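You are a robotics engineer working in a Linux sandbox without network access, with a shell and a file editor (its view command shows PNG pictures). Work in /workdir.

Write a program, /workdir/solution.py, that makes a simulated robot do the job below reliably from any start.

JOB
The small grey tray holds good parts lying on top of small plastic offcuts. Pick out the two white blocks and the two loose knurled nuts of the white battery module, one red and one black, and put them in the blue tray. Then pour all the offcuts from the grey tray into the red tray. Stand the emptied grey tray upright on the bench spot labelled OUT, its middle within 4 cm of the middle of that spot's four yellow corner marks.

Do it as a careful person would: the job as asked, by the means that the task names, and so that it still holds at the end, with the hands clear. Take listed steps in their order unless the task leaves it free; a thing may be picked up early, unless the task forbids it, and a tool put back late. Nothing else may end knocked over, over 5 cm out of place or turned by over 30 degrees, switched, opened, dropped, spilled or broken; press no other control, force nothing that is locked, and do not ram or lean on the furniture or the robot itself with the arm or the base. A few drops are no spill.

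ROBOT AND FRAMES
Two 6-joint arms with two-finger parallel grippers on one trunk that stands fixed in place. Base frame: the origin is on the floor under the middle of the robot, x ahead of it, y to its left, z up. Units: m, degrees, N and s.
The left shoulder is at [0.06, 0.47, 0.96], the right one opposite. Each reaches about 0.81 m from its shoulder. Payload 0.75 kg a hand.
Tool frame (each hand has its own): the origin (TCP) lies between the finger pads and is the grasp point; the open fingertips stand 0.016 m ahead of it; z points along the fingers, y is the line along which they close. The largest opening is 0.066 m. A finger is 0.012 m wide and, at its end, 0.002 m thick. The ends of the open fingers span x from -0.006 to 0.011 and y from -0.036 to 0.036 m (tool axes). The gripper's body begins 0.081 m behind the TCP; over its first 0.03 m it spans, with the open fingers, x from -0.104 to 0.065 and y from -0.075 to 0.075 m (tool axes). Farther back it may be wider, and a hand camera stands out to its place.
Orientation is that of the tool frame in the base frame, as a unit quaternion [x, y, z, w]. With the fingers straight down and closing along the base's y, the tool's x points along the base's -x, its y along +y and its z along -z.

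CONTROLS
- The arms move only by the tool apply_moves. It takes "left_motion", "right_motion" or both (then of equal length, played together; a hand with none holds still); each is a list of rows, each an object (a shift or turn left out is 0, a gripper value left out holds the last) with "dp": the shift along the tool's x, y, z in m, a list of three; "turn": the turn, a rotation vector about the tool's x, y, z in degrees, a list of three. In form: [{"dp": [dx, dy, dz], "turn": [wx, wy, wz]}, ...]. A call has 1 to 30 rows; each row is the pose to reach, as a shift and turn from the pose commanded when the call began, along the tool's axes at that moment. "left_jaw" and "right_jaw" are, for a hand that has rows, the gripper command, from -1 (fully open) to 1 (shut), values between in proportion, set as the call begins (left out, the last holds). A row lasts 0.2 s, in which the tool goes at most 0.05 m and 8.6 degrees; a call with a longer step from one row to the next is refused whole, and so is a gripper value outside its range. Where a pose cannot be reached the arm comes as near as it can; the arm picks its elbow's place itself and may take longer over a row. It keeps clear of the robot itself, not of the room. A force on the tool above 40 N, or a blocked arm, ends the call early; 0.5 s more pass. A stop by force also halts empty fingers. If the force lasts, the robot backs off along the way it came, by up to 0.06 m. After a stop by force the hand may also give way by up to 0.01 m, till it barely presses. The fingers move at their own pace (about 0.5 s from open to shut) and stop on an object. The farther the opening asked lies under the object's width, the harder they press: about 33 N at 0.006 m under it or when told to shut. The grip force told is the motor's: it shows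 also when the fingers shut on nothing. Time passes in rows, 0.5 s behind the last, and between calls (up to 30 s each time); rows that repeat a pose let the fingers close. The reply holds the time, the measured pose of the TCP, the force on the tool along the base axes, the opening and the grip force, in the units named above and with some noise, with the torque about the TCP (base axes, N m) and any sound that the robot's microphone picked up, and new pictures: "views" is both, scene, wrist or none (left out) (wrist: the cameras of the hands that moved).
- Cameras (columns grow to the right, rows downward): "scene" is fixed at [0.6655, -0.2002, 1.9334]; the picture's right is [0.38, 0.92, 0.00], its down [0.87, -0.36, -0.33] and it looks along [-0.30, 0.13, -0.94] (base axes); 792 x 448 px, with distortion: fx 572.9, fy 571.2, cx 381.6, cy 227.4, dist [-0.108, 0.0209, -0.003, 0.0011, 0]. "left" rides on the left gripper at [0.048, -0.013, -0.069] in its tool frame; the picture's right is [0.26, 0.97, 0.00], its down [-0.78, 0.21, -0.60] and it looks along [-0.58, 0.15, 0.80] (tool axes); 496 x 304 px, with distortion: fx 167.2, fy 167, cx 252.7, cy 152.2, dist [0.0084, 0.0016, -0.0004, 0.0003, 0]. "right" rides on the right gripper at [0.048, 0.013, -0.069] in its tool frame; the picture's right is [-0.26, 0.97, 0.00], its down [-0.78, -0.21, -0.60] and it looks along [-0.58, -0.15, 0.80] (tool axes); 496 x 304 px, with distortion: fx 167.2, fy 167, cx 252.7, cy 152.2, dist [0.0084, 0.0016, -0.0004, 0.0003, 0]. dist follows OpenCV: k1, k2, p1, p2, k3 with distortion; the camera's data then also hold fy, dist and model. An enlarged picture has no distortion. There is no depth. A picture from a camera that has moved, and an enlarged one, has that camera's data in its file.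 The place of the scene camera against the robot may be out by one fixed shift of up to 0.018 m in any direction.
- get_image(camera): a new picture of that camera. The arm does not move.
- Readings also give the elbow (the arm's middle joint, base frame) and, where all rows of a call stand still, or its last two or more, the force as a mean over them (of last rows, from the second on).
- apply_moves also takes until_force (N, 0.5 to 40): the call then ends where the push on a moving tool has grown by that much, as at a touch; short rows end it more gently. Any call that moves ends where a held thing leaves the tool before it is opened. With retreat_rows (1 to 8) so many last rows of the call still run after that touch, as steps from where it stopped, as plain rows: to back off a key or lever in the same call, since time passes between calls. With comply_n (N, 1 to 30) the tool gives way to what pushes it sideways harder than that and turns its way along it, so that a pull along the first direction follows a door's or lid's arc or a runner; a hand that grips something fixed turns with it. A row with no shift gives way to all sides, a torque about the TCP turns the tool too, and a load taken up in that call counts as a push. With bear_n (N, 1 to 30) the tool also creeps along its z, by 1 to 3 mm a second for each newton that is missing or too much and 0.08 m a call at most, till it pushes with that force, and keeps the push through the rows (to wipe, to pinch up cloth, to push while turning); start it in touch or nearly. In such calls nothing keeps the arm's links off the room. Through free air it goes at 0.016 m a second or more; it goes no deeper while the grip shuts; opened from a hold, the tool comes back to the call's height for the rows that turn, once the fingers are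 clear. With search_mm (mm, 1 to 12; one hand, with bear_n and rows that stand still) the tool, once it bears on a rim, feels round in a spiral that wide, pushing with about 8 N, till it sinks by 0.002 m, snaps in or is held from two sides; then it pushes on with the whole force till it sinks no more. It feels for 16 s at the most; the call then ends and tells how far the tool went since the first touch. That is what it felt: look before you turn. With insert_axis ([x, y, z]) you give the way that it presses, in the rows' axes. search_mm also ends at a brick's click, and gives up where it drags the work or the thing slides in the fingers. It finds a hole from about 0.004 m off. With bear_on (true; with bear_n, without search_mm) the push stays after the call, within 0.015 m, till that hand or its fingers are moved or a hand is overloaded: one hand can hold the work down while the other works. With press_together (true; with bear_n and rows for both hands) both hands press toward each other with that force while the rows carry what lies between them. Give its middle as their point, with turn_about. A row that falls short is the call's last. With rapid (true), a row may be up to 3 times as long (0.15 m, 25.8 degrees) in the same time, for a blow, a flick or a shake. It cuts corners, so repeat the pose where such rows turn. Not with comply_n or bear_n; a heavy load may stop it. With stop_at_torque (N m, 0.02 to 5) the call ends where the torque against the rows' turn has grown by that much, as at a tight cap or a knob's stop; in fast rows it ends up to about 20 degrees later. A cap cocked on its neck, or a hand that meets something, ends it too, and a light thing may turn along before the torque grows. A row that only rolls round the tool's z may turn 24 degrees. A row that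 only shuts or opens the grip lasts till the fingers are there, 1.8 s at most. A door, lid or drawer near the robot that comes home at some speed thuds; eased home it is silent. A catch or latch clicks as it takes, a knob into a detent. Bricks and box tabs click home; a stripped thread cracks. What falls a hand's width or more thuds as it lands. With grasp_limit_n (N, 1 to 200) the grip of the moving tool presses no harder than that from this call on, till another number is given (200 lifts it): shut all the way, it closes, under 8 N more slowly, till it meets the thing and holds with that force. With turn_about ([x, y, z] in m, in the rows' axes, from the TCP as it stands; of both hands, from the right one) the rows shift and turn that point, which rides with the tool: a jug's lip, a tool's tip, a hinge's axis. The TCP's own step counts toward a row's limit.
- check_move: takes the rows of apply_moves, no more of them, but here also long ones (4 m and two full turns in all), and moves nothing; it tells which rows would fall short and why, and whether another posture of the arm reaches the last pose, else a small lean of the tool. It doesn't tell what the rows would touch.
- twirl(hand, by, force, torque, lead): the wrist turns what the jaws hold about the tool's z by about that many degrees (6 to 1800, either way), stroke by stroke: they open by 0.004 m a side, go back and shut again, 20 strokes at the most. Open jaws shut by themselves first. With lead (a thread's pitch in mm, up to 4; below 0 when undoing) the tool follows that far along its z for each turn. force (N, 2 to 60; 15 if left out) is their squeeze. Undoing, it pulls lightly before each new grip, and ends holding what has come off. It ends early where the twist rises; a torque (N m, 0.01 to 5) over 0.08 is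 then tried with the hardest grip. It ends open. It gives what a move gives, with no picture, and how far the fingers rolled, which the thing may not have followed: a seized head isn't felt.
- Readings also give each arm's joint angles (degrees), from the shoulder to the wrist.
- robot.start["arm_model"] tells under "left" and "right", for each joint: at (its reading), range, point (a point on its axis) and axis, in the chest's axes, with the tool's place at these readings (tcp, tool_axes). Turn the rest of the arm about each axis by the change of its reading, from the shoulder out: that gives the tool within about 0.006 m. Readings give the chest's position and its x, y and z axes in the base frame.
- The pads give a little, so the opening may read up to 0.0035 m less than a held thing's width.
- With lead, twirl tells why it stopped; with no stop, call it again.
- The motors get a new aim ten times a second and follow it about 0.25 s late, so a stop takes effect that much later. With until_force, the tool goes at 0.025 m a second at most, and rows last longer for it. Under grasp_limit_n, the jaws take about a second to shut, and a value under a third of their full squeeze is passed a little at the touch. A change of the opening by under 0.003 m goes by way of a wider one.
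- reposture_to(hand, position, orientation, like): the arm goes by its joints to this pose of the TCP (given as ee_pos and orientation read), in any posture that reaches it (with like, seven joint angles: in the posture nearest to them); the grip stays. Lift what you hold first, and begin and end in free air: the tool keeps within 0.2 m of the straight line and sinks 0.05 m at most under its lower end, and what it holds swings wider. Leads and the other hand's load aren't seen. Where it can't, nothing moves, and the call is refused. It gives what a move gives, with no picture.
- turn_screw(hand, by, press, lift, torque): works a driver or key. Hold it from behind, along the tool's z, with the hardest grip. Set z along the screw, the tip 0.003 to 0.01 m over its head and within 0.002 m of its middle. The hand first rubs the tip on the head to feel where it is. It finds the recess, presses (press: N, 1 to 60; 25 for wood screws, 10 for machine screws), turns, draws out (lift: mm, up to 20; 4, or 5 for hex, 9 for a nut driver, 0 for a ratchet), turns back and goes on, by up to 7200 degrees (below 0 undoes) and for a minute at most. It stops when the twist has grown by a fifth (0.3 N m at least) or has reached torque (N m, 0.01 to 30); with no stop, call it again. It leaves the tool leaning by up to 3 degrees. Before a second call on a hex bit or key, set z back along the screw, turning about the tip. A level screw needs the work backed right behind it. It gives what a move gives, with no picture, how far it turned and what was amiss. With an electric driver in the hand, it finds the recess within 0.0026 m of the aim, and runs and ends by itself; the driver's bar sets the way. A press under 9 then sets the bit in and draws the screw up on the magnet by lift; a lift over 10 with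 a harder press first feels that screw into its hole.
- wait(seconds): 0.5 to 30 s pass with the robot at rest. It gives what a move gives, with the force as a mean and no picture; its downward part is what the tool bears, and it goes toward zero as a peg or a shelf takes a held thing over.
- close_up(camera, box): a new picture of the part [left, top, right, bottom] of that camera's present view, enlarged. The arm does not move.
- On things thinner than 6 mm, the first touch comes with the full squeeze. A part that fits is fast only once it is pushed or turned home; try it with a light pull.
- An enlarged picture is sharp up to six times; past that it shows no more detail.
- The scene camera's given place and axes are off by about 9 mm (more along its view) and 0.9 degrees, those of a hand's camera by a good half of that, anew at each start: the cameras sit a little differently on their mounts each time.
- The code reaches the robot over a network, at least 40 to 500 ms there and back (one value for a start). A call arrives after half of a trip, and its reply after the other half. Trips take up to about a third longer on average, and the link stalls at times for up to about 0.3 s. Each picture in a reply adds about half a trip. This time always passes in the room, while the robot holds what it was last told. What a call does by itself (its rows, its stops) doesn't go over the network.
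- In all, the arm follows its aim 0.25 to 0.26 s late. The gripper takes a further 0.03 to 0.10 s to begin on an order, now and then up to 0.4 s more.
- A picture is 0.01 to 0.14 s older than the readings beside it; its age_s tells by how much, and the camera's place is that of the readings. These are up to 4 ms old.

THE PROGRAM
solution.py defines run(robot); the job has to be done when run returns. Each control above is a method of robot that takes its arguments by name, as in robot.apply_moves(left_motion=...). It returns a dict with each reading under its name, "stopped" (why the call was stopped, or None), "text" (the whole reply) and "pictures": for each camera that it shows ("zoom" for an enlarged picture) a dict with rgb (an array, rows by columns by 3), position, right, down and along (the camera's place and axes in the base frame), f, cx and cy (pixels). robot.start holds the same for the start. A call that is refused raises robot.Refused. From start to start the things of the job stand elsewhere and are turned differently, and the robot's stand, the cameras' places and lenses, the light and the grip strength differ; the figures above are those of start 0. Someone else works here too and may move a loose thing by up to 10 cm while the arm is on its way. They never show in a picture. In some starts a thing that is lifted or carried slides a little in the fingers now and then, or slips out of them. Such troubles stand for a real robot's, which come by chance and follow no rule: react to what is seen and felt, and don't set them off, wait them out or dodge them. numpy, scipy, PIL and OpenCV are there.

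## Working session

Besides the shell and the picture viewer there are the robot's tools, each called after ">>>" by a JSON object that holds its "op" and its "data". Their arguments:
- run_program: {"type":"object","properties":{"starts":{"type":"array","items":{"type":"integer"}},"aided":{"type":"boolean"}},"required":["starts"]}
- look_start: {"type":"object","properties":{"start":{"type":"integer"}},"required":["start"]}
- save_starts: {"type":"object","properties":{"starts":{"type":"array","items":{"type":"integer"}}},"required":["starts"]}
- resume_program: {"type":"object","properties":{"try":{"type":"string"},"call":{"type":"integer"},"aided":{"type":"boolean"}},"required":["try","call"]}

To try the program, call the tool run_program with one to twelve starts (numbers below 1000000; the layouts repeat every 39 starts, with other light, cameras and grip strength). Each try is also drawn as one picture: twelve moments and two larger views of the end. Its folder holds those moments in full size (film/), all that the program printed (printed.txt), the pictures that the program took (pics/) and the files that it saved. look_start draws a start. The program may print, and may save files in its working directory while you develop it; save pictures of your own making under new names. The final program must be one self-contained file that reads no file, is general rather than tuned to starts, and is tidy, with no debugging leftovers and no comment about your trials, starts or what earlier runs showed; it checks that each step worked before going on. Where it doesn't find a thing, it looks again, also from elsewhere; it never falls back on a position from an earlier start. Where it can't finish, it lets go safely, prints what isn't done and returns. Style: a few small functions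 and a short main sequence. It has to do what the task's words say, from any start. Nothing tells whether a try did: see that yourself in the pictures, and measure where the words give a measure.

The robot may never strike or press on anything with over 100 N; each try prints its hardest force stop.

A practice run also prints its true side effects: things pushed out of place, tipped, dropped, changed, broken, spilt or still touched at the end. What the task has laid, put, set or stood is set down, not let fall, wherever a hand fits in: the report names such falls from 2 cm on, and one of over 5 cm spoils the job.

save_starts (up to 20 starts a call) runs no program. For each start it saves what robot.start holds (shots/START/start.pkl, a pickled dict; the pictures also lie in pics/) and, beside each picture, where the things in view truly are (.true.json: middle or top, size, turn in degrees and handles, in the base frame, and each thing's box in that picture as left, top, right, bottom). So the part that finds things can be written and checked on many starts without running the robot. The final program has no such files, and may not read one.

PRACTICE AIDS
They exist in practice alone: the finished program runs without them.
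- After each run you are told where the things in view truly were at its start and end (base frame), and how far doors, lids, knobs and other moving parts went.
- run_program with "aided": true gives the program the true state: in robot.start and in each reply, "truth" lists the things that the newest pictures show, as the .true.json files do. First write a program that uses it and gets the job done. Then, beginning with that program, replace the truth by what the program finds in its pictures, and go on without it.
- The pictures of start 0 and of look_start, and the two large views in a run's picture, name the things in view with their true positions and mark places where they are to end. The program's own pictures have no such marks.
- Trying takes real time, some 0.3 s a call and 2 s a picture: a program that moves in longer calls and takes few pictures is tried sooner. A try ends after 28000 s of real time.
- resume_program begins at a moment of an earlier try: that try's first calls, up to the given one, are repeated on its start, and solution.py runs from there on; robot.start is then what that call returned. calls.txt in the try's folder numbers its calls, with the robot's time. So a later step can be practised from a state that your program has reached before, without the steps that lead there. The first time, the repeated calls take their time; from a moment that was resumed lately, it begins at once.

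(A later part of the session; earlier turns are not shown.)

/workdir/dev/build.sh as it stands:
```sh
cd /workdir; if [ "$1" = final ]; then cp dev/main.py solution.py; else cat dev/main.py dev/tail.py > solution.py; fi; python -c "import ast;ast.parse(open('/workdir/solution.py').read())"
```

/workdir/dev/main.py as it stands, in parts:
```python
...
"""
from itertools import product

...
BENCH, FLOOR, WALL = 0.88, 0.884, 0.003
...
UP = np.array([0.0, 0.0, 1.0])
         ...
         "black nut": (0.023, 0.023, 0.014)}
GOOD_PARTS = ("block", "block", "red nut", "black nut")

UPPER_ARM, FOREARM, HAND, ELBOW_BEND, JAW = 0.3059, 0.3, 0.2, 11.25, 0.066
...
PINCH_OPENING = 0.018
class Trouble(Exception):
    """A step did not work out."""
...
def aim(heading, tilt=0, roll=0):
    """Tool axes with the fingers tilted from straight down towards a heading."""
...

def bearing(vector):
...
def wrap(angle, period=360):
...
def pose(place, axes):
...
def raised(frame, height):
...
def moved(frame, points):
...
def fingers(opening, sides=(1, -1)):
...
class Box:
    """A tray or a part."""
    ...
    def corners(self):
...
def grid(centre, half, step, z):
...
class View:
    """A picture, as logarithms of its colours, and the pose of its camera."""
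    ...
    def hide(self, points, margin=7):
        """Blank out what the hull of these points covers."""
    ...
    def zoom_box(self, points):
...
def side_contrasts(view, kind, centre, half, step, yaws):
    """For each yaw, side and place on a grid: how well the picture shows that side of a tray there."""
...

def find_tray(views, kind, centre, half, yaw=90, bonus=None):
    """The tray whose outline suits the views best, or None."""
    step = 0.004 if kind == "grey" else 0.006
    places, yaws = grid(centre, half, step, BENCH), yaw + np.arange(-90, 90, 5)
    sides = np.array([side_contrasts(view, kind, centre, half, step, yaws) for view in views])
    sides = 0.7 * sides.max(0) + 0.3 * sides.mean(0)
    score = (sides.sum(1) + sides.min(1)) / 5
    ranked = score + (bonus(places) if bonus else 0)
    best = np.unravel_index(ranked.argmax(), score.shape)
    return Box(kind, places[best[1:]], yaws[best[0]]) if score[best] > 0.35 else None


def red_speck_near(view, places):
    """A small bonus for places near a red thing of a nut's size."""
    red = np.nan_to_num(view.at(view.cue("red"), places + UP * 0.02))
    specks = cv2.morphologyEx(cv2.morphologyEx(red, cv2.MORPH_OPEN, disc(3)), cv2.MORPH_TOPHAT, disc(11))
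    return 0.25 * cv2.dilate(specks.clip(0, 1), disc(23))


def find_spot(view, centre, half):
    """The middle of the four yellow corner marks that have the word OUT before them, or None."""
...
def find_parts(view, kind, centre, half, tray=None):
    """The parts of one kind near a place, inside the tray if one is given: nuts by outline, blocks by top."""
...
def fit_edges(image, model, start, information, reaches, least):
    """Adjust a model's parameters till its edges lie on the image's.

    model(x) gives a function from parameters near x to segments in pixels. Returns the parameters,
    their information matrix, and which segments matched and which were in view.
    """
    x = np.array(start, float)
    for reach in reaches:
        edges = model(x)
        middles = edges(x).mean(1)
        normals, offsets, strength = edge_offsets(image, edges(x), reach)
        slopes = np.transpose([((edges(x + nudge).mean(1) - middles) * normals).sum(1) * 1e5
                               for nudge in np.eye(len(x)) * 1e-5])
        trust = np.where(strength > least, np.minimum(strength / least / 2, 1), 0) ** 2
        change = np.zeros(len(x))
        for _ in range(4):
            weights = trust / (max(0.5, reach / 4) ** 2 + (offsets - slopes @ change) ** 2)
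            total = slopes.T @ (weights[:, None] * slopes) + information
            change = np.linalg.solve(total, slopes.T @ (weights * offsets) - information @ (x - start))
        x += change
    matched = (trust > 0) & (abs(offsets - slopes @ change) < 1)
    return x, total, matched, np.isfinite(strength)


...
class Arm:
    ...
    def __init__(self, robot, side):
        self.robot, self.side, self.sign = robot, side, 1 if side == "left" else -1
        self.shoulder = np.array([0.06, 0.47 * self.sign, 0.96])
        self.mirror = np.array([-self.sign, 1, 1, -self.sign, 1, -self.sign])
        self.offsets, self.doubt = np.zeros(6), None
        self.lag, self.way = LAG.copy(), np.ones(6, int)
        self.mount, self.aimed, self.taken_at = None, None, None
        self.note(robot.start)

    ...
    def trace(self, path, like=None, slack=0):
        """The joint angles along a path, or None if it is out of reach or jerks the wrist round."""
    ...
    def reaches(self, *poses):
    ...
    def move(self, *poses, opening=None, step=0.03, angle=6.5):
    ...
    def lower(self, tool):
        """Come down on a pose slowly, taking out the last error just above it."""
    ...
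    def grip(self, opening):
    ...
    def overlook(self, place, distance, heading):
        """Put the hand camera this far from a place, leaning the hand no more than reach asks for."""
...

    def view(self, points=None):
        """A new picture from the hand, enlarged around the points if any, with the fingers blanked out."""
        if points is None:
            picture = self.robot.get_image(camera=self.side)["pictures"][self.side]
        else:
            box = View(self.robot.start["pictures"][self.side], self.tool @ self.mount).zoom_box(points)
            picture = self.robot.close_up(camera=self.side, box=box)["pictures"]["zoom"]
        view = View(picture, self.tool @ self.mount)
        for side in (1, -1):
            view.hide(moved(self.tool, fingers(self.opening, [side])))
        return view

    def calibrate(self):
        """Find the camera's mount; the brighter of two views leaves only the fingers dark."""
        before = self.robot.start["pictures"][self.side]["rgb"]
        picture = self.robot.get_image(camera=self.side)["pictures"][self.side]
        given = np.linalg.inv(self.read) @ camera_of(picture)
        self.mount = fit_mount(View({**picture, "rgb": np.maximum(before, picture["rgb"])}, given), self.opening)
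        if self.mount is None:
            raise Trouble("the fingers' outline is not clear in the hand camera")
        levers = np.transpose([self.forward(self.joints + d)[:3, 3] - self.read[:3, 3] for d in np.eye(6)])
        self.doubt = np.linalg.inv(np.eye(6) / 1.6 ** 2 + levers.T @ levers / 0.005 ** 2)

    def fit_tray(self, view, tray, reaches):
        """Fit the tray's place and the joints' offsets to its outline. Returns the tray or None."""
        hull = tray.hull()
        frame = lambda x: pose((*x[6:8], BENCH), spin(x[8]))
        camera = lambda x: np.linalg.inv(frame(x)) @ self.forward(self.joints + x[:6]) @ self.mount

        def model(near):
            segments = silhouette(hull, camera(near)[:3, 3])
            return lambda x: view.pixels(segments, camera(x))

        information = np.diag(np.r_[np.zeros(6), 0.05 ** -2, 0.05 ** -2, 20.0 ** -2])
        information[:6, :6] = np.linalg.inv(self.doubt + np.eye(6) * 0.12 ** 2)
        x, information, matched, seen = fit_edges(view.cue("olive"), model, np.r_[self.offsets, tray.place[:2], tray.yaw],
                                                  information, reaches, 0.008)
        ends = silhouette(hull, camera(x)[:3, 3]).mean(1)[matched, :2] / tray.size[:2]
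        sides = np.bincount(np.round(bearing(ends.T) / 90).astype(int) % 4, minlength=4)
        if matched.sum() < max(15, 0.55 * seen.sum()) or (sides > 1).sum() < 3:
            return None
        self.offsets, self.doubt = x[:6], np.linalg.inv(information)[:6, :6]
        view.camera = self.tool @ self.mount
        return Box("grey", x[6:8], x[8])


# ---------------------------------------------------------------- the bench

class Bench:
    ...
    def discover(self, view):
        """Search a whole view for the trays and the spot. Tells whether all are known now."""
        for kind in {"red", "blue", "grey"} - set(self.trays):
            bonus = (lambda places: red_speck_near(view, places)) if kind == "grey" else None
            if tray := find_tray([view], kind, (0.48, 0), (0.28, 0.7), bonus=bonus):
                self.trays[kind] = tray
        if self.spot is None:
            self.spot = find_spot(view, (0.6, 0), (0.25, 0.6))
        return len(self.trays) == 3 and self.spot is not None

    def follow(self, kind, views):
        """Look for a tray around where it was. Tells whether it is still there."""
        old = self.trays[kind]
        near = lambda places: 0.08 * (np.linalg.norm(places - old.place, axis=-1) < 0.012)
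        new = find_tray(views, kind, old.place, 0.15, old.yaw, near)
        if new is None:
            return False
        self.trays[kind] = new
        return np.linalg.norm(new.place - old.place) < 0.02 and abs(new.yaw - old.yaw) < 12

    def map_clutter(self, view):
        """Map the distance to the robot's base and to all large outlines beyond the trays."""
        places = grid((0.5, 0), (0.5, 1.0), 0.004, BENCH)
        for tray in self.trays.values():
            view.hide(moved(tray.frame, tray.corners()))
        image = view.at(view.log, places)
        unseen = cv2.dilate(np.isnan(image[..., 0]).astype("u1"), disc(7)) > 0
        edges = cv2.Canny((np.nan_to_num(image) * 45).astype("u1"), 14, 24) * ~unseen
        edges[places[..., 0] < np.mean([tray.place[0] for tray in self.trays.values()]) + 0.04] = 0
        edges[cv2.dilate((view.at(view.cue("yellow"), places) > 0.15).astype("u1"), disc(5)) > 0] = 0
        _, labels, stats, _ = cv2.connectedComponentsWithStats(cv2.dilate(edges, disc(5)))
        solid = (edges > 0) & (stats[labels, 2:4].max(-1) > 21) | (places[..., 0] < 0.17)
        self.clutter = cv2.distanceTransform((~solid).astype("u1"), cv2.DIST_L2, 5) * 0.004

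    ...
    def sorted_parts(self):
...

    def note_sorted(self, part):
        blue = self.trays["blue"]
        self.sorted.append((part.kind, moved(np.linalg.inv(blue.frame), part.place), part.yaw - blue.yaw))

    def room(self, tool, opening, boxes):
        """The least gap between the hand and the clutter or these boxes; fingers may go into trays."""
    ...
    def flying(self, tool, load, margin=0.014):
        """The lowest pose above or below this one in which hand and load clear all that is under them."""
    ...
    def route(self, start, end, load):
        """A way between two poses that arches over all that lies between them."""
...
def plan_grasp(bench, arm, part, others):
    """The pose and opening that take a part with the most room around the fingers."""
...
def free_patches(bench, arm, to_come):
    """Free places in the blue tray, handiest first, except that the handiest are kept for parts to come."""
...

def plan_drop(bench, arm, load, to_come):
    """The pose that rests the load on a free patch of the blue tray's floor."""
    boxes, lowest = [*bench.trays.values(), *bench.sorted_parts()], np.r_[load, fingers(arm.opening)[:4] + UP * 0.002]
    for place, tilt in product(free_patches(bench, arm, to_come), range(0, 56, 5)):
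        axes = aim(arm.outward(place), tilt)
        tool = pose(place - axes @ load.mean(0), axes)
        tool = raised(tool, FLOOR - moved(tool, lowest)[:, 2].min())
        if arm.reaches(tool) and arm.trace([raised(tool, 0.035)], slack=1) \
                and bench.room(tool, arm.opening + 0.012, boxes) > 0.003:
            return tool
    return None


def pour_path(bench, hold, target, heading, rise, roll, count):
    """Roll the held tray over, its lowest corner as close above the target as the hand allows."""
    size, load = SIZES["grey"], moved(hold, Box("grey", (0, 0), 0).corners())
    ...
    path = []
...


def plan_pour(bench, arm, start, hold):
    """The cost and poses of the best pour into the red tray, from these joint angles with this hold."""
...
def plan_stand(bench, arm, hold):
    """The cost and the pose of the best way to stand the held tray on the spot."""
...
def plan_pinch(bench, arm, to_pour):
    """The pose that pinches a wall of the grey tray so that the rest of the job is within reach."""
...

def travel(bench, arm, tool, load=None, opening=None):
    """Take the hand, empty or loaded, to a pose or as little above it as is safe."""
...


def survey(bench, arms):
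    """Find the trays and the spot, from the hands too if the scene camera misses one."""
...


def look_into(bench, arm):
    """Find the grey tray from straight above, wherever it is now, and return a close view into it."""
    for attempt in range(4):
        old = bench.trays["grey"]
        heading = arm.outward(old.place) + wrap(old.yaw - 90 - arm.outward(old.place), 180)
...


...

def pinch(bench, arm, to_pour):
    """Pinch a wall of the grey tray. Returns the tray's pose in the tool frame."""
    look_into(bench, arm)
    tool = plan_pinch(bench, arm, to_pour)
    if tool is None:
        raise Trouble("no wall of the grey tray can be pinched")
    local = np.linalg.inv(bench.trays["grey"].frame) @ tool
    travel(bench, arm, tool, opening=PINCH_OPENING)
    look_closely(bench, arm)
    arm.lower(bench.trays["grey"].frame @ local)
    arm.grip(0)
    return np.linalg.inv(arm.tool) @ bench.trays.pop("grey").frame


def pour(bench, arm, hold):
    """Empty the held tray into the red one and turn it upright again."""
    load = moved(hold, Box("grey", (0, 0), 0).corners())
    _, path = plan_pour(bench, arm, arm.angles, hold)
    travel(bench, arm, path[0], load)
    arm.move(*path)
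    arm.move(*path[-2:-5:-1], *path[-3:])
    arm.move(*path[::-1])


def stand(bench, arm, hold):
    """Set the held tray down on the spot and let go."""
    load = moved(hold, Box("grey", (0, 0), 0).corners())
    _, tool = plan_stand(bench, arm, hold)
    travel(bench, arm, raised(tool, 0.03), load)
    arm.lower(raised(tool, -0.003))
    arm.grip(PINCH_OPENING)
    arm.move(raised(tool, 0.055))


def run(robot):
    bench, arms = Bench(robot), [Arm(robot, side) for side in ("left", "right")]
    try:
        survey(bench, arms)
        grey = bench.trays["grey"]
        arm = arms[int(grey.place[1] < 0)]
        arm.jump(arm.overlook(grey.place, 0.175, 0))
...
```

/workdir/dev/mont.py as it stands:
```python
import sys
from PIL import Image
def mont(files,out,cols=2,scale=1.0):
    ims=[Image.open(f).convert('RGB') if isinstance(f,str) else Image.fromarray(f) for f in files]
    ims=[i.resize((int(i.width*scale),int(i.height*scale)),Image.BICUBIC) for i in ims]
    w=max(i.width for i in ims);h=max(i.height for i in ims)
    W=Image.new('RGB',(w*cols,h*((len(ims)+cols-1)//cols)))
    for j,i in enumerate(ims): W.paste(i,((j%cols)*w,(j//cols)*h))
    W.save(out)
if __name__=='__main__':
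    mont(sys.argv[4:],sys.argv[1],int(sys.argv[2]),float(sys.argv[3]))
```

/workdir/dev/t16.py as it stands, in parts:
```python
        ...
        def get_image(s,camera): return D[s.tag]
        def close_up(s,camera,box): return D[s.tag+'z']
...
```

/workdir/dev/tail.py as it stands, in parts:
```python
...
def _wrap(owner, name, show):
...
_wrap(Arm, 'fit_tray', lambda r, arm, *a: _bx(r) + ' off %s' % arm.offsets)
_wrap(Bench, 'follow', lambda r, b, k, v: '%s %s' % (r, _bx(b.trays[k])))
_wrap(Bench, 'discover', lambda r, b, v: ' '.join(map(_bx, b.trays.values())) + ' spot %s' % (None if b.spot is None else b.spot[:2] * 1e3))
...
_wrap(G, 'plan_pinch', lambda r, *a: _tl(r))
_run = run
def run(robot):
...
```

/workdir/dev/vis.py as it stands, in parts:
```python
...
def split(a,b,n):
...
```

View /workdir/dev/a.png

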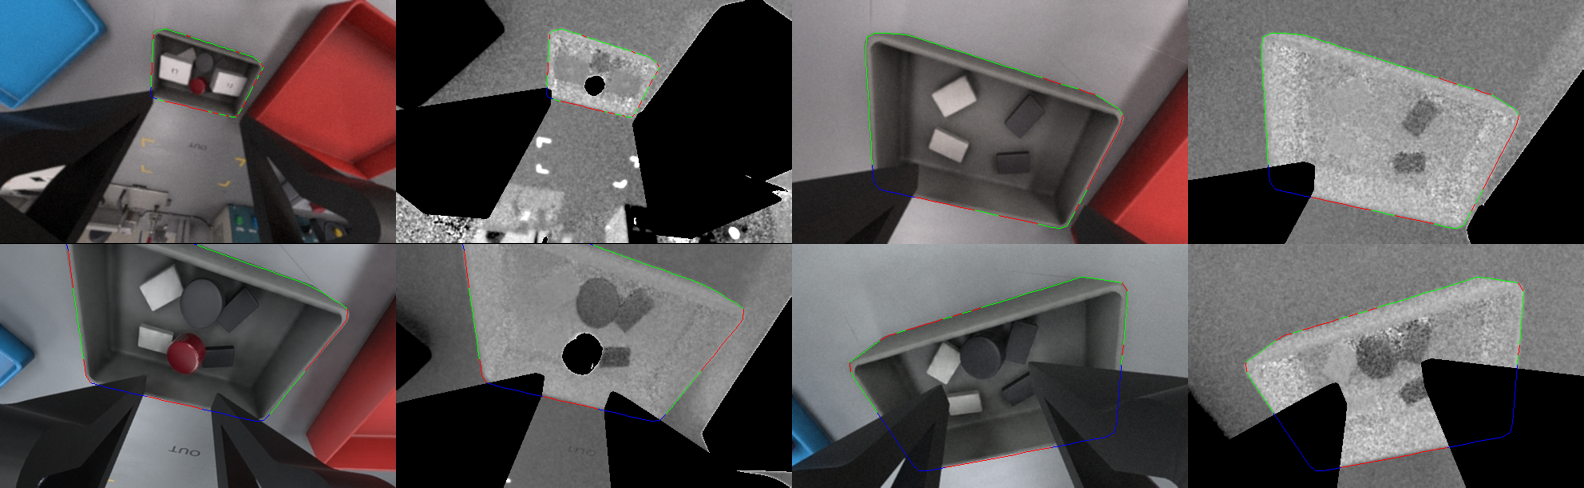

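```bash
cd /workdir; python - <<'E'
s=open('/workdir/dev/main.py').read()
def rep(a,b,n=1):
    global s
    assert s.count(a)>=1,a
    s=s.replace(a,b)
def between(a,b,new):
    global s
    i=s.index(a); j=s.index(b,i); s=s[:i]+new+s[j:]
rep('GOOD_PARTS = (','VIEW_FROM = {"grey": 0.175, "blue": 0.3, "red": 0.35}\nGOOD_PARTS = (')
rep("abs(offsets - slopes @ change) < 1)","abs(offsets - slopes @ change) < 0.7 * reach)")
between('def find_tray(','def red_speck_near','''def find_tray(view, kind, centre, half, yaw=90, bonus=None):
    """The tray whose outline suits the view best, or None."""
    step = 0.004 if kind == "grey" else 0.006
    places, yaws = grid(centre, half, step, BENCH), yaw + np.arange(-90, 90, 5)
    sides = side_contrasts(view, kind, centre, half, step, yaws)
    score = (sides.sum(1) + sides.min(1)) / 5
    ranked = score + (bonus(places) if bonus else 0)
    best = np.unravel_index(ranked.argmax(), score.shape)
    return Box(kind, places[best[1:]], yaws[best[0]]) if score[best] > 0.3 else None


''')
rep("find_tray([view], kind, (0.48, 0)","find_tray(view, kind, (0.48, 0)")
between('    def follow(self','    def map_clutter','''    def has_moved(self, kind):
        """Look for a tray with the scene camera, and note its new place if it has left the old one."""
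        old = self.trays[kind]
        near = lambda places: 0.1 * (np.linalg.norm(places - old.place, axis=-1) < 0.022)
        new = find_tray(self.view(), kind, old.place, 0.15, old.yaw, near) or old
        if np.linalg.norm(new.place - old.place) > 0.022 or abs(new.yaw - old.yaw) > 12:
            self.trays[kind] = new
        return self.trays[kind] is not old

''')
rep('''    def note_sorted(self, part):
        blue = self.trays["blue"]
        self.sorted.append((part.kind, moved(np.linalg.inv(blue.frame), part.place), part.yaw - blue.yaw))
''','''    def note_sorted(self, parts):
        blue = self.trays["blue"]
        self.sorted = [(part.kind, moved(np.linalg.inv(blue.frame), part.place), part.yaw - blue.yaw) for part in parts]

    def missing(self):
        return list((Counter(GOOD_PARTS) - Counter(kind for kind, *_ in self.sorted)).elements())
''')
rep("from itertools import product","from collections import Counter\nfrom itertools import product")
between('    def view(self, points=None):\n        """A new picture from the hand','    def calibrate','''    def view(self, points=None):
        """A new picture from the hand, enlarged around the points if any, without fingers and load."""
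        if points is None:
            picture = self.robot.get_image(camera=self.side)["pictures"][self.side]
        else:
            box = View(self.robot.start["pictures"][self.side], self.tool @ self.mount).zoom_box(points)
            picture = self.robot.close_up(camera=self.side, box=box)["pictures"]["zoom"]
        view = View(picture, self.tool @ self.mount)
        for own in (fingers(self.opening, [1]), fingers(self.opening, [-1]), self.load):
            if own is not None:
                view.hide(moved(self.tool, own))
        return view

''')
rep("self.mount, self.aimed, self.taken_at = None, None, None","self.mount, self.aimed, self.load = None, None, None")
between('        information = np.diag(np.r_[np.zeros(6)','# ---------------------------------------------------------------- the bench','''        information = np.diag(np.r_[np.zeros(6), 0.02 ** -2, 0.02 ** -2, 10.0 ** -2])
        information[:6, :6] = np.linalg.inv(self.doubt + np.eye(6) * 0.12 ** 2)
        cue, least = ("olive", 0.008) if tray.kind == "grey" else (tray.kind, 0.2)
        x, information, matched, seen = fit_edges(view.cue(cue), model, np.r_[self.offsets, tray.place[:2], tray.yaw],
                                                  information, reaches, least)
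        if matched.sum() < max(8, 0.65 * seen.sum()):
            return None
        self.offsets, self.doubt = x[:6], np.linalg.inv(information)[:6, :6]
        view.camera = self.tool @ self.mount
        return Box(tray.kind, x[6:8], x[8])


''')
between('def travel(','def survey(','''def travel(bench, arm, tool, opening=None):
    """Take the hand and its load to a pose, or as little above it as is safe."""
    load = fingers(opening or arm.opening) if arm.load is None else arm.load
    arm.move(*bench.route(arm.tool, tool, load), opening=opening if arm.load is None else None)


def let_go(bench, arm):
    """Open the fingers a little and lift them clear."""
    arm.load = None
    arm.grip(arm.opening + 0.014)
    arm.move(raised(arm.tool, max(0.01, bench.flying(arm.tool, fingers(arm.opening), 0.024)[2, 3] - arm.tool[2, 3])))


''')
between('def look_into(','def pinch(','''def locate(bench, arm, kind):
    """Find a tray from above, wherever it is now, and return the hand's view of it."""
    for attempt in range(4):
        old, outward = bench.trays[kind], arm.outward(bench.trays[kind].place)
        heading = outward + wrap(old.yaw - 90 - outward, 180)
        travel(bench, arm, arm.overlook(old.place, VIEW_FROM[kind] + 0.025 * attempt, heading), JAW)
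        view = arm.view()
        found = find_tray(view, kind, old.place, 0.14, old.yaw)
        tray = found and arm.fit_tray(view, found, (10, 6, 4, 3, 2.5))
        bench.trays[kind] = tray or found or old
        if tray and np.linalg.norm(tray.place - old.place) < 0.2 * VIEW_FROM[kind]:
            return view
        if not found:
            bench.has_moved(kind)
    raise Trouble(f"the {kind} tray is not where it was seen")


def look_closely(bench, arm, kind):
    """Check a tray's place and the arm's offsets in an enlarged view, and return that."""
    old = bench.trays[kind]
    view = arm.view(moved(old.frame, old.corners() * 1.15))
    tray = arm.fit_tray(view, old, (16, 10, 6, 4, 4))
    if tray is None or np.linalg.norm(tray.place - old.place) > 0.015:
        raise Trouble(f"the {kind} tray has moved")
    bench.trays[kind] = tray
    return view


def parts_in(bench, arm, kind):
    """The good parts that lie in a tray, blocks first."""
    locate(bench, arm, kind)
    view, tray = look_closely(bench, arm, kind), bench.trays[kind]
    return [part for sort in Counter(GOOD_PARTS) for part in find_parts(view, sort, tray.place, 0.6 * tray.size[0], tray)]


def align(bench, arm):
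    """Find the spot's marks from the hand, and bring the scene camera in line with that."""
    travel(bench, arm, arm.overlook(bench.spot, 0.28, arm.outward(bench.spot)))
    spot = find_spot(arm.view(), bench.spot, 0.06)
    if spot is not None:
        bench.shift += spot - bench.spot
        bench.spot = spot


def take(bench, arm, part, others):
    """Grasp a part after a second look from just above it."""
    plan = plan_grasp(bench, arm, part, others)
    if plan is None:
        raise Trouble(f"no room for the fingers around the {part.kind}")
    tool, opening, width = plan
    travel(bench, arm, tool, opening)
    again = find_parts(look_closely(bench, arm, "grey"), part.kind, part.place, 0.04, bench.trays["grey"])
    seen = best((np.linalg.norm(new.place - part.place), new) for new in again)
    if seen is None or np.linalg.norm(seen.place - part.place) > 0.012:
        raise Trouble(f"the {part.kind} is not where it was seen")
    shift = pose(seen.place - part.place, np.eye(3))
    arm.lower(shift @ tool)
    arm.grip(0)
    if not 0.01 < arm.opening < width + 0.005:
        raise Trouble(f"the fingers have not closed on the {part.kind}")
    arm.load = moved(np.linalg.inv(arm.tool) @ shift @ part.frame, part.corners())
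    arm.move(bench.flying(arm.tool, arm.load, 0.018))


def put(bench, arm, to_come):
    """Carry the held part to the blue tray and set it down there."""
    for attempt in range(4):
        tool = plan_drop(bench, arm, to_come + attempt // 2)
        if tool is None:
            raise Trouble("no free patch of the blue tray is within reach")
        local = np.linalg.inv(bench.trays["blue"].frame) @ tool
        try:
            travel(bench, arm, raised(tool, 0.03))
            look_closely(bench, arm, "blue")
            arm.lower(bench.trays["blue"].frame @ local)
            return let_go(bench, arm)
        except Trouble:
            if arm.opening < 0.01:
                raise
            locate(bench, arm, "blue")
    raise Trouble("the part can't be set down in the blue tray")


def sort_parts(bench, arm):
    """Move the good parts from the grey tray to the blue one."""
    for _ in range(8):
        try:
            bench.note_sorted(parts_in(bench, arm, "blue"))
            if not bench.missing():
                return
            parts = [part for part in parts_in(bench, arm, "grey") if part.kind in bench.missing()]
            if not parts:
                raise Trouble("no good part is seen in the grey tray")
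            take(bench, arm, parts[0], parts[1:])
            put(bench, arm, len(bench.missing()) - 1)
        except Trouble as trouble:
            print("Trying again:", trouble)
            let_go(bench, arm)


''')
between('def pinch(','def run(','''def pinch(bench, arm, to_pour):
    """Pinch a wall of the grey tray. Returns the tray's pose in the tool frame."""
    locate(bench, arm, "grey")
    look_closely(bench, arm, "grey")
    tool = plan_pinch(bench, arm, to_pour)
    if tool is None:
        raise Trouble("no wall of the grey tray can be pinched")
    local = np.linalg.inv(bench.trays["grey"].frame) @ tool
    travel(bench, arm, tool, PINCH_OPENING)
    look_closely(bench, arm, "grey")
    arm.lower(bench.trays["grey"].frame @ local)
    arm.grip(0)
    tray = bench.trays.pop("grey")
    hold = np.linalg.inv(arm.tool) @ tray.frame
    arm.load = moved(hold, tray.corners())
    return hold


def pour(bench, arm, hold):
    """Empty the held tray into the red one and turn it upright again."""
    for _ in range(3):
        _, path = plan_pour(bench, arm, arm.angles, hold)
        travel(bench, arm, path[0])
        if not bench.has_moved("red"):
            break
    arm.move(*path)
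    arm.move(*path[-2:-5:-1], *path[-3:])
    arm.move(*path[::-1])


def stand(bench, arm, hold):
    """Set the held tray down on the spot and let go."""
    _, tool = plan_stand(bench, arm, hold)
    travel(bench, arm, raised(tool, 0.03))
    arm.lower(raised(tool, -0.001))
    bench.trays["grey"] = Box("grey", (arm.tool @ hold)[:3, 3], bearing((arm.tool @ hold)[:3, 0]))
    let_go(bench, arm)


''')
rep('''        look_into(bench, arm)
        align(bench, arm)
        sort_parts(bench, arm)
''','''        locate(bench, arm, "grey")
        align(bench, arm)
        sort_parts(bench, arm)
        locate(bench, arm, "red")
''')
between('def plan_drop(','def pour_path','''def plan_drop(bench, arm, to_come):
    """The pose that rests the load on a free patch of the blue tray's floor."""
    boxes = [*bench.trays.values(), *bench.sorted_parts()]
    lowest = np.r_[arm.load, fingers(arm.opening)[:4] + UP * 0.002]
    for place, tilt in product(free_patches(bench, arm, to_come), range(0, 51, 5)):
        axes = aim(arm.outward(place), tilt)
        tool = pose(place - axes @ arm.load.mean(0), axes)
        tool = raised(tool, FLOOR + 0.002 - moved(tool, lowest)[:, 2].min())
        if arm.reaches(tool) and arm.trace([raised(tool, 0.035)], slack=1) \\
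                and bench.room(tool, arm.opening + 0.014, boxes) > 0.003:
            return tool
    return None


''')
open('/workdir/dev/main.py','w').write(s)
s=open('/workdir/dev/tail.py').read()
rep("_wrap(Bench, 'follow', lambda r, b, k, v:","_wrap(Bench, 'has_moved', lambda r, b, k:")
rep("_run = run","_wrap(G, 'look_closely', lambda *a: None)\n_wrap(Arm, 'lower', lambda *a: None)\n_wrap(Arm, 'play', lambda *a, **k: None)\n_run = run")
open('/workdir/dev/tail.py','w').write(s)
E
sh dev/build.sh; python -m pyflakes dev/main.py 2>&1 | head
```

```text
python3.13: No module named pyflakes
```

>>> {"op": "run_program", "data": {"starts": [2,38,39,45]}}

```text
start 2: the program ran to its end; ended at 176 s after 95 calls; force stops 0; side effects: none; picture: runs/013_start2/film.png
truly, at the start (base frame, m): spacer block middle [0.42, 0.066, 0.9], turned 90.0 degrees; busbar tray top [0.426, -0.153, 0.884], turned -45.0 degrees; spacer block middle [0.42, 0.135, 0.898], turned 89.0 degrees; knurled terminal nut middle [0.436, 0.098, 0.894], turned 89.0 degrees; knurled terminal nut middle [0.404, 0.099, 0.894], turned 92.0 degrees; scrap tray middle [0.42, 0.1, 0.9], turned 90.0 degrees; reject tray middle [0.419, 0.333, 0.9], turned 82.0 degrees; plastic offcut middle [0.435, 0.075, 0.887], turned 90.0 degrees; plastic offcut middle [0.435, 0.12, 0.887], turned 110.0 degrees; plastic offcut middle [0.405, 0.075, 0.887], turned 130.0 degrees; plastic offcut middle [0.405, 0.12, 0.887], turned 150.0 degrees; outfeed spot top [0.64, 0.13, 0.88], turned 90.0 degrees; sponge middle [0.6, -0.375, 0.896]; busbar tray middle [0.426, -0.153, 0.89], turned -45.0 degrees; knurled terminal nut middle [0.604, 0.4, 0.946], turned -87.0 degrees
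truly, at the end (base frame, m): spacer block middle [0.423, -0.095, 0.894], turned 121.0 degrees; busbar tray top [0.426, -0.153, 0.884], turned -45.0 degrees; spacer block middle [0.348, -0.112, 0.893], turned 113.0 degrees; knurled terminal nut middle [0.386, -0.134, 0.891], turned 35.0 degrees; knurled terminal nut middle [0.383, 0.264, 0.891], turned 27.0 degrees; scrap tray middle [0.631, 0.137, 0.9], turned 80.0 degrees; reject tray middle [0.419, 0.333, 0.9], turned 82.0 degrees; plastic offcut middle [0.384, 0.311, 0.887], turned -52.0 degrees; plastic offcut middle [0.479, 0.378, 0.887], turned 50.0 degrees; plastic offcut middle [0.422, 0.341, 0.887], turned -159.0 degrees; plastic offcut middle [0.421, 0.229, 0.891], turned -90.0 degrees; outfeed spot top [0.64, 0.13, 0.88], turned 90.0 degrees; knurled terminal nut middle [0.596, 0.54, 0.946], turned -87.0 degrees
truly, parts that move: test button slides from 0 (shut) to 3 (open) mm: -0 at the start, -0 to -0 on the way, -0 at the end; probe switch turns from 0 (shut) to 90 (open) degrees: 0 at the start, 0 to 0 on the way, 0 at the end; emergency stop button slides from 0 (shut) to 8 (open) mm: 0 at the start, 0 to 0 on the way, 0 at the end; test range dial turns from 0 (shut) to 90 (open) degrees: 0 at the start, 0 to 0 on the way, 0 at the end
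calls 95 clock 175.4

start 38: the program ran to its end; ended at 173 s after 94 calls; force stops 0; side effects: module/black nut tipped; picture: runs/013_start38/film.png
truly, at the start (base frame, m): spacer block middle [0.37, -0.084, 0.9], turned 90.0 degrees; busbar tray top [0.356, -0.221, 0.884], turned -169.0 degrees; spacer block middle [0.37, -0.015, 0.898], turned 89.0 degrees; knurled terminal nut middle [0.386, -0.052, 0.894], turned 89.0 degrees; knurled terminal nut middle [0.354, -0.051, 0.894], turned 92.0 degrees; scrap tray middle [0.37, -0.05, 0.9], turned 90.0 degrees; reject tray middle [0.338, 0.144, 0.9], turned 175.0 degrees; plastic offcut middle [0.385, -0.075, 0.887], turned 90.0 degrees; plastic offcut middle [0.385, -0.03, 0.887], turned 110.0 degrees; plastic offcut middle [0.355, -0.075, 0.887], turned 130.0 degrees; plastic offcut middle [0.355, -0.03, 0.887], turned 150.0 degrees; outfeed spot top [0.59, -0.02, 0.88], turned 90.0 degrees; busbar tray middle [0.356, -0.221, 0.89], turned -169.0 degrees; knurled terminal nut middle [0.546, 0.39, 0.946], turned -87.0 degrees; battery module middle [0.55, 0.32, 0.913], turned -87.0 degrees; knurled terminal nut middle [0.554, 0.25, 0.946], turned -87.0 degrees
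truly, at the end (base frame, m): spacer block middle [0.344, -0.181, 0.894], turned 45.0 degrees; busbar tray top [0.356, -0.221, 0.884], turned -169.0 degrees; spacer block middle [0.301, -0.183, 0.893], turned 53.0 degrees; knurled terminal nut middle [0.384, -0.173, 0.891], turned 133.0 degrees; knurled terminal nut middle [0.346, 0.212, 0.895], turned -69.0 degrees; scrap tray middle [0.579, -0.025, 0.9], turned 71.0 degrees; reject tray middle [0.338, 0.144, 0.9], turned 175.0 degrees; plastic offcut middle [0.27, 0.103, 0.887], turned 22.0 degrees; plastic offcut middle [0.385, 0.121, 0.887], turned -27.0 degrees; plastic offcut middle [0.295, 0.106, 0.887], turned -96.0 degrees; plastic offcut middle [0.356, 0.108, 0.891], turned -155.0 degrees; outfeed spot top [0.59, -0.02, 0.88], turned 90.0 degrees; sponge middle [0.55, -0.525, 0.896]; knurled terminal nut middle [0.546, 0.39, 0.946], turned -87.0 degrees
truly, parts that move: test button slides from 0 (shut) to 3 (open) mm: -0 at the start, -0 to -0 on the way, -0 at the end; probe switch turns from 0 (shut) to 90 (open) degrees: 0 at the start, 0 to 0 on the way, 0 at the end; right clamp arm turns from 0 (shut) to 85 (open) degrees: 0 at the start, 0 to 0 on the way, 0 at the end
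calls 94 clock 173.2

start 39: the program ran to its end; ended at 121 s after 92 calls; force stops 0; side effects: none; picture: runs/013_start39/film.png
truly, at the start (base frame, m): spacer block middle [0.47, 0.116, 0.9], turned 90.0 degrees; busbar tray top [0.444, -0.067, 0.884], turned 48.0 degrees; spacer block middle [0.47, 0.185, 0.898], turned 89.0 degrees; knurled terminal nut middle [0.486, 0.148, 0.894], turned 89.0 degrees; knurled terminal nut middle [0.454, 0.149, 0.894], turned 92.0 degrees; scrap tray middle [0.47, 0.15, 0.9], turned 90.0 degrees; reject tray middle [0.446, 0.347, 0.9], turned -175.0 degrees; plastic offcut middle [0.485, 0.17, 0.887], turned 110.0 degrees; outfeed spot top [0.69, 0.18, 0.88], turned 90.0 degrees; knurled terminal nut middle [0.654, 0.45, 0.946], turned -87.0 degrees
truly, at the end (base frame, m): spacer block middle [0.481, 0.091, 0.9], turned 91.0 degrees; busbar tray top [0.444, -0.067, 0.884], turned 48.0 degrees; knurled terminal nut middle [0.49, 0.131, 0.891], turned 91.0 degrees; knurled terminal nut middle [0.48, -0.005, 0.891], turned 72.0 degrees; scrap tray middle [0.475, 0.13, 0.9], turned 91.0 degrees; reject tray middle [0.446, 0.347, 0.9], turned -175.0 degrees; plastic offcut middle [0.498, 0.1, 0.887], turned 91.0 degrees; plastic offcut middle [0.489, 0.157, 0.887], turned 110.0 degrees; plastic offcut middle [0.465, 0.102, 0.887], turned 131.0 degrees; plastic offcut middle [0.46, 0.156, 0.887], turned 155.0 degrees; outfeed spot top [0.69, 0.18, 0.88], turned 90.0 degrees; busbar tray middle [0.444, -0.067, 0.89], turned 48.0 degrees; knurled terminal nut middle [0.654, 0.45, 0.946], turned -87.0 degrees; battery module middle [0.706, -0.038, 0.913], turned -101.0 degrees; battery module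 middle [0.65, 0.52, 0.913], turned -87.0 degrees; test button middle [0.826, 0.357, 0.93], slid to -0.0 (shut 0.0, open 0.003)
truly, parts that move: test button slides from 0 (shut) to 3 (open) mm: -0 at the start, -0 to -0 on the way, -0 at the end; probe switch turns from 0 (shut) to 90 (open) degrees: 0 at the start, 0 to 0 on the way, 0 at the end; emergency stop button slides from 0 (shut) to 8 (open) mm: 0 at the start, 0 to 0 on the way, 0 at the end; reset button slides from 0 (shut) to 3 (open) mm: -0 at the start, -0 to -0 on the way, -0 at the end
Trying again: something is in the way of the fingers
Trying again: something is in the way of the fingers
Trying again: something is in the way of the fingers
Not done: the grey tray has moved
calls 92 clock 120.8

start 45: the program ran to its end; ended at 174 s after 109 calls; force stops 0; side effects: none; picture: runs/013_start45/film.png
truly, at the start (base frame, m): spacer block middle [0.42, 0.066, 0.9], turned 90.0 degrees; busbar tray top [0.354, -0.155, 0.884], turned 89.0 degrees; spacer block middle [0.42, 0.135, 0.898], turned 89.0 degrees; knurled terminal nut middle [0.436, 0.098, 0.894], turned 89.0 degrees; knurled terminal nut middle [0.404, 0.099, 0.894], turned 92.0 degrees; scrap tray middle [0.42, 0.1, 0.9], turned 90.0 degrees; reject tray middle [0.428, 0.339, 0.9], turned 82.0 degrees; plastic offcut middle [0.435, 0.075, 0.887], turned 90.0 degrees; plastic offcut middle [0.435, 0.12, 0.887], turned 110.0 degrees; plastic offcut middle [0.405, 0.075, 0.887], turned 130.0 degrees; plastic offcut middle [0.405, 0.12, 0.887], turned 150.0 degrees; outfeed spot top [0.64, 0.13, 0.88], turned 90.0 degrees; sponge middle [0.6, -0.375, 0.896]; busbar tray middle [0.354, -0.155,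 0.89], turned 89.0 degrees; knurled terminal nut middle [0.604, 0.4, 0.946], turned -87.0 degrees
truly, at the end (base frame, m): spacer block middle [0.372, -0.121, 0.894], turned 103.0 degrees; busbar tray top [0.355, -0.156, 0.884], turned 89.0 degrees; spacer block middle [0.312, -0.108, 0.893], turned 114.0 degrees; knurled terminal nut middle [0.385, -0.075, 0.891], turned 37.0 degrees; knurled terminal nut middle [0.321, -0.157, 0.891], turned 27.0 degrees; scrap tray middle [0.625, 0.128, 0.9], turned 80.0 degrees; reject tray middle [0.428, 0.339, 0.9], turned 82.0 degrees; plastic offcut middle [0.453, 0.214, 0.887], turned -134.0 degrees; plastic offcut middle [0.44, 0.338, 0.891], turned 46.0 degrees; plastic offcut middle [0.404, 0.312, 0.887], turned 154.0 degrees; plastic offcut middle [0.361, 0.281, 0.887], turned -27.0 degrees; outfeed spot top [0.64, 0.13, 0.88], turned 90.0 degrees; knurled terminal nut middle [0.596, 0.54, 0.946], turned -87.0 degrees
truly, parts that move: test button slides from 0 (shut) to 3 (open) mm: -0 at the start, -0 to -0 on the way, -0 at the end; probe switch turns from 0 (shut) to 90 (open) degrees: 0 at the start, 0 to 0 on the way, 0 at the end; emergency stop button slides from 0 (shut) to 8 (open) mm: 0 at the start, 0 to 0 on the way, 0 at the end; right clamp arm turns from 0 (shut) to 85 (open) degrees: 0 at the start, 0 to 0 on the way, 0 at the end
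calls 109 clock 173.9
```

```bash
cd /workdir; grep 'find_parts' runs/013_start2/log.txt | tail -4 | cut -c1-110;  grep 'find_parts' runs/013_start38/log.txt | tail -3| cut -c1-110; echo; sed -n '3,36p' runs/013_start39/log.txt | grep -v 'move.*t[0-9]* err.*w6[56]' | cut -c1-118; python - <<'E'
import sys,glob,pickle; sys.path.insert(0,'dev')
from mont import mont
def pics(run,ids):
    L=pickle.load(open(f'runs/{run}/log.pkl','rb'))[1]; return [list(L[i-1][2]['pictures'].values())[0]['rgb'] for i in ids]
import re
def last(run):
    return [int(l.split()[0][1:]) for l in open(f'runs/{run}/log.txt') if 'find_parts black' in l][-1]
mont(pics('013_start2',[last('013_start2')])+pics('013_start38',[last('013_start38')])+pics('013_start39',[12,13,16,18]),'dev/a.png',3,1)
E
```

```text
#58 97s find_parts red nut[442.1  92.9]-14 
#71 117s find_parts block[427.3 -99.2]-59 block[ 356.9 -120.7]-69 
#71 117s find_parts red nut[ 390.8 -143.1]-90 red nut[ 351.7 -120. ]-90 
#71 117s find_parts black nut[ 451.1 -272.7]-49 black nut[ 374.2 -121.7]-51 
#71 117s find_parts block[ 337.6 -184.8]45 block[ 294.6 -185.6]51 
#71 117s find_parts red nut[ 377.8 -176.2]-90 
#71 117s find_parts black nut[ 432.7 -145.8]0 black nut[ 353.  -192.7]45 black nut[ 320.4 -163.3]45 black nut[

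#3 4s discover red[462. 360.]5 grey[488. 176.]90 blue[468. -54.]50 spot [704. 198.] 
#4 8s jump [490.5 176.  980. ] h0 t0 err [-0.6 -0.4  0.7] [ 0.1  0.1 -0.1] F[-20  14  -5] 
#5 8s calibrate [ 44.2 -14.7 -72.5] 
#7 9s fit_tray grey[468.  143.7]95 off [-0.6  0.3  0.1  1.6  0.2  0. ] 
#9 11s fit_tray grey[463.9 150.2]95 off [-1.1  0.1 -0.4  2.9  1.6  0. ] 
#11 14s align shift [-22. -26.   0.] spot [682. 172. 880.] 
#13 18s fit_tray blue[437.3 -65.3]48 off [-1.5  0.2 -0.1  4.4  1.8  4.9] 
#14 18s fit_tray blue[438.8 -64.6]47 off [-1.6  0.2 -0.   4.6  1.5  5.8] 
#14 18s find_parts block[487.6 -52.7]17 
#16 22s fit_tray grey[464.8 154. ]88 off [-1.6  0.1 -0.1  4.6  1.8  6.3] 
#17 22s fit_tray grey[464.5 153.8]87 off [-1.5  0.1 -0.1  4.3  1.7  6.7] 
#17 22s find_parts block[464.3 185.7]-90 block[462.8 119.1]-90 
#17 22s find_parts red nut[480.4 150.3]-45 
#17 22s plan_grasp [464.3 182.4 912.5] h-90 t0 o34 
#19 27s move [464.3 182.4 950. ] h-90 t0 err [ 1.3  0.9 -0.1] [-0.   0.2 -0.3] F[ 20 -15   2] w34.0 
#20 27s fit_tray grey[462.7 152.7]88 off [-1.5  0.1 -0.1  4.4  1.8  6.6] 
#20 27s find_parts block[462.9 184.9]-90 
#21 29s move [462.9 181.6 919.5] h-90 t0 err [ 0.3 -0.5  2.2] [-0.1 -0.2  0.2] F[ 3 -1  7] w34.0 
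#22 30s move [462.9 181.6 912.5] h-90 t0 err [-1.1 -0.9 -0.1] [ 0.2 -0.1 -0.3] F[1 0 5] w34.0 
#23 31s grip 0.0 -> 25.2 [462.3 180.7 911. ] h-90 t0 
#24 32s move [462.3 180.7 960. ] h-90 t0 err [-0.2  0.6 -1.9] [ 0.  0. -0.] F[ 1  0 -9] w25.2 
#24 32s plan_drop [409.7 -38.2 913. ] h-55 t15 
#25 35s move [409.7 -38.2 943. ] h-55 t15 err [-1.2  1.7 -1. ] [0.  0.4 0.4] F[-18  26  -6] w25.2 
#26 35s fit_tray blue[437.9 -65.8]45 off [-1.5  0.5 -0.5  4.4  1.9  6.7] 
#27 37s move [409.4 -38.7 920. ] h-57 t15 err [-0.4 -0.7 -3.3] [-0.  0. -0.] F[ 21 -28   3] w25.2 
#28 38s move [409.4 -38.7 913. ] h-57 t15 err [-0.4 -0.8  3.8] [-0.  -0.2  0. ] F[ 20 -27   5] w25.2 
#29 39s grip 39.2 -> 39.1 [408.6 -39.  916.9] h-57 t15 
#30 40s move [408.6 -39.  941.6] h-57 t15 err [-0.  -0.3 -1.9] [0.1 0.2 0.1] F[-20  28  -6] w39.1 Traceback (most recent call last):
  File "<stdin>", line 8, in <module>
  File "<stdin>", line 4, in pics
IndexError: list index out of range
```

View /workdir/dev/a.png

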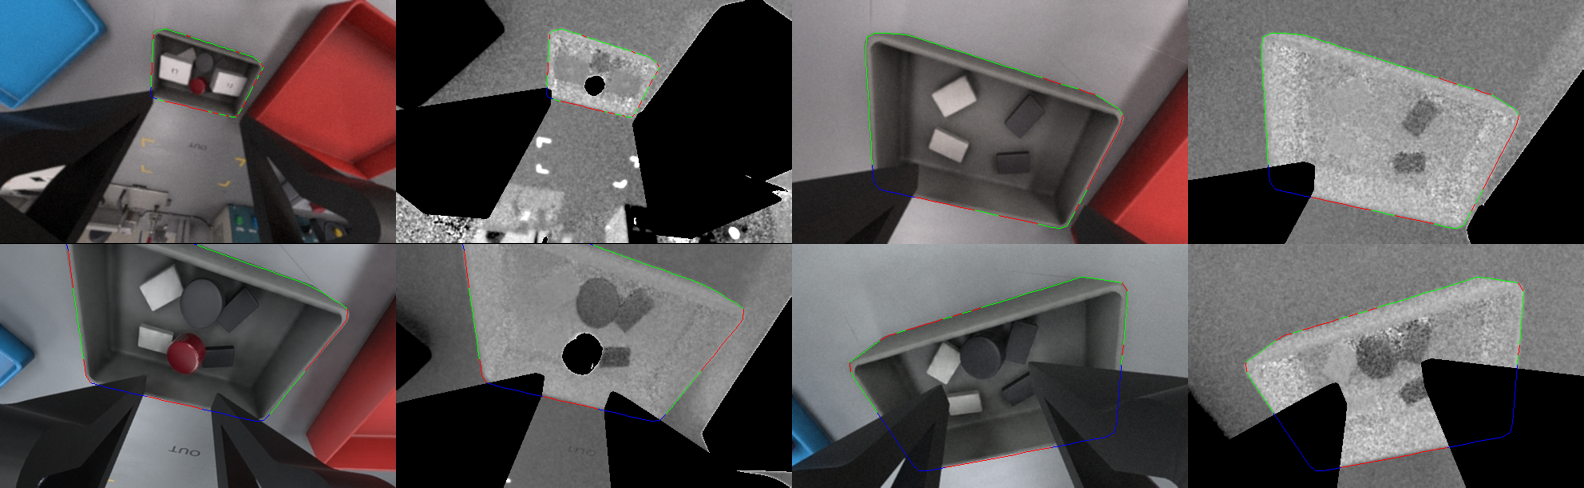

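```bash
cd /workdir; cat > dev/show.py <<'E'
"""show.py cols scale run:call,call ..."""
import sys,pickle; sys.path.insert(0,'/workdir/dev')
from mont import mont
ims=[]
for a in sys.argv[3:]:
    run,ids=a.split(':'); L=pickle.load(open(f'/workdir/runs/{run}/log.pkl','rb'))[1]
    ims+=[list(L[int(i)-1][2]['pictures'].values())[0]['rgb'] for i in ids.split(',')]
mont(ims,'/workdir/dev/a.png',int(sys.argv[1]),float(sys.argv[2]))
E
sed -n '37,200p' runs/013_start39/log.txt | grep -v 'move.*t[0-9]* err.*w6[56]' | cut -c1-118 | head -24; python dev/show.py 4 .8 013_start2:71 013_start38:71 013_start39:13,14,17,20,26,33
```

```text
#32 42s fit_tray blue[437.5 -66.7]45 off [-1.5  0.4 -0.3  4.5  1.7  7. ] 
#33 42s fit_tray blue[438.3 -67.1]45 off [-1.5  0.3 -0.1  4.5  1.5  7. ] 
#33 42s find_parts block[490.  -56.6]36 block[458.7  24.2]-45 block[402.9 -33.1]-61 
#33 42s find_parts red nut[461.8  37.2]-45 
#35 46s fit_tray grey[465.2 153.6]87 off [-1.5  0.1 -0.1  4.4  1.7  7.4] 
#36 46s fit_tray grey[464.5 153.9]87 off [-1.4  0.1 -0.1  4.2  1.7  7.6] 
#36 46s find_parts block[462.3 119.6]-90 
#36 46s find_parts red nut[480.6 150.2]-45 
#36 46s find_parts black nut[450.  152.5]76 
#36 46s plan_grasp [453.3 152.3 907.5] h-3 t0 o37 
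#37 49s move [453.3 152.3 950. ] h-3 t0 err [ 1.9  1.1 -0.5] [-0.1  0.2 -0.2] F[ 21 -16   3] w37.1 
#38 49s fit_tray grey[464.9 152.9]87 off [-1.4  0.1 -0.1  4.1  1.7  7.6] 
#38 49s find_parts black nut[450.5 152.4]45 
#39 50s move [453.8 152.2 914.5] h-3 t0 err [ 2.1 -1.5 12.1] [ 0.6 -0.9  0. ] F[11 -6 20] w36.4 
#39 lower TROUBLE something is in the way of the fingers
#40 52s grip 50.4 -> 50.3 [456.9 151.  926.4] h-4 t2 
#41 53s move [456.9 151.  960.6] h-4 t2 err [-1.8  0.8 -7.4] [-0.6  0.8 -0.1] F[ 1  0 -9] w50.7 
#43 56s fit_tray blue[436.2 -66. ]45 off [-1.4  0.2  0.   4.2  1.6  7.8] 
#44 56s fit_tray blue[437.9 -65.4]45 off [-1.4  0.2  0.1  4.2  1.5  7.9] 
#44 56s find_parts block[490.6 -55.9]38 block[461.   23.5]-45 block[403. -31.]-63 
#44 56s find_parts red nut[463.   36.8]-45 
#46 59s fit_tray grey[464.9 149.2]87 off [-1.4 -0.1  0.1  4.1  1.5  8. ] 
#47 59s fit_tray grey[464.6 149.5]86 off [-1.4 -0.   0.2  4.1  1.7  8.1] 
#47 59s find_parts block[462.4 111.8]86 
```

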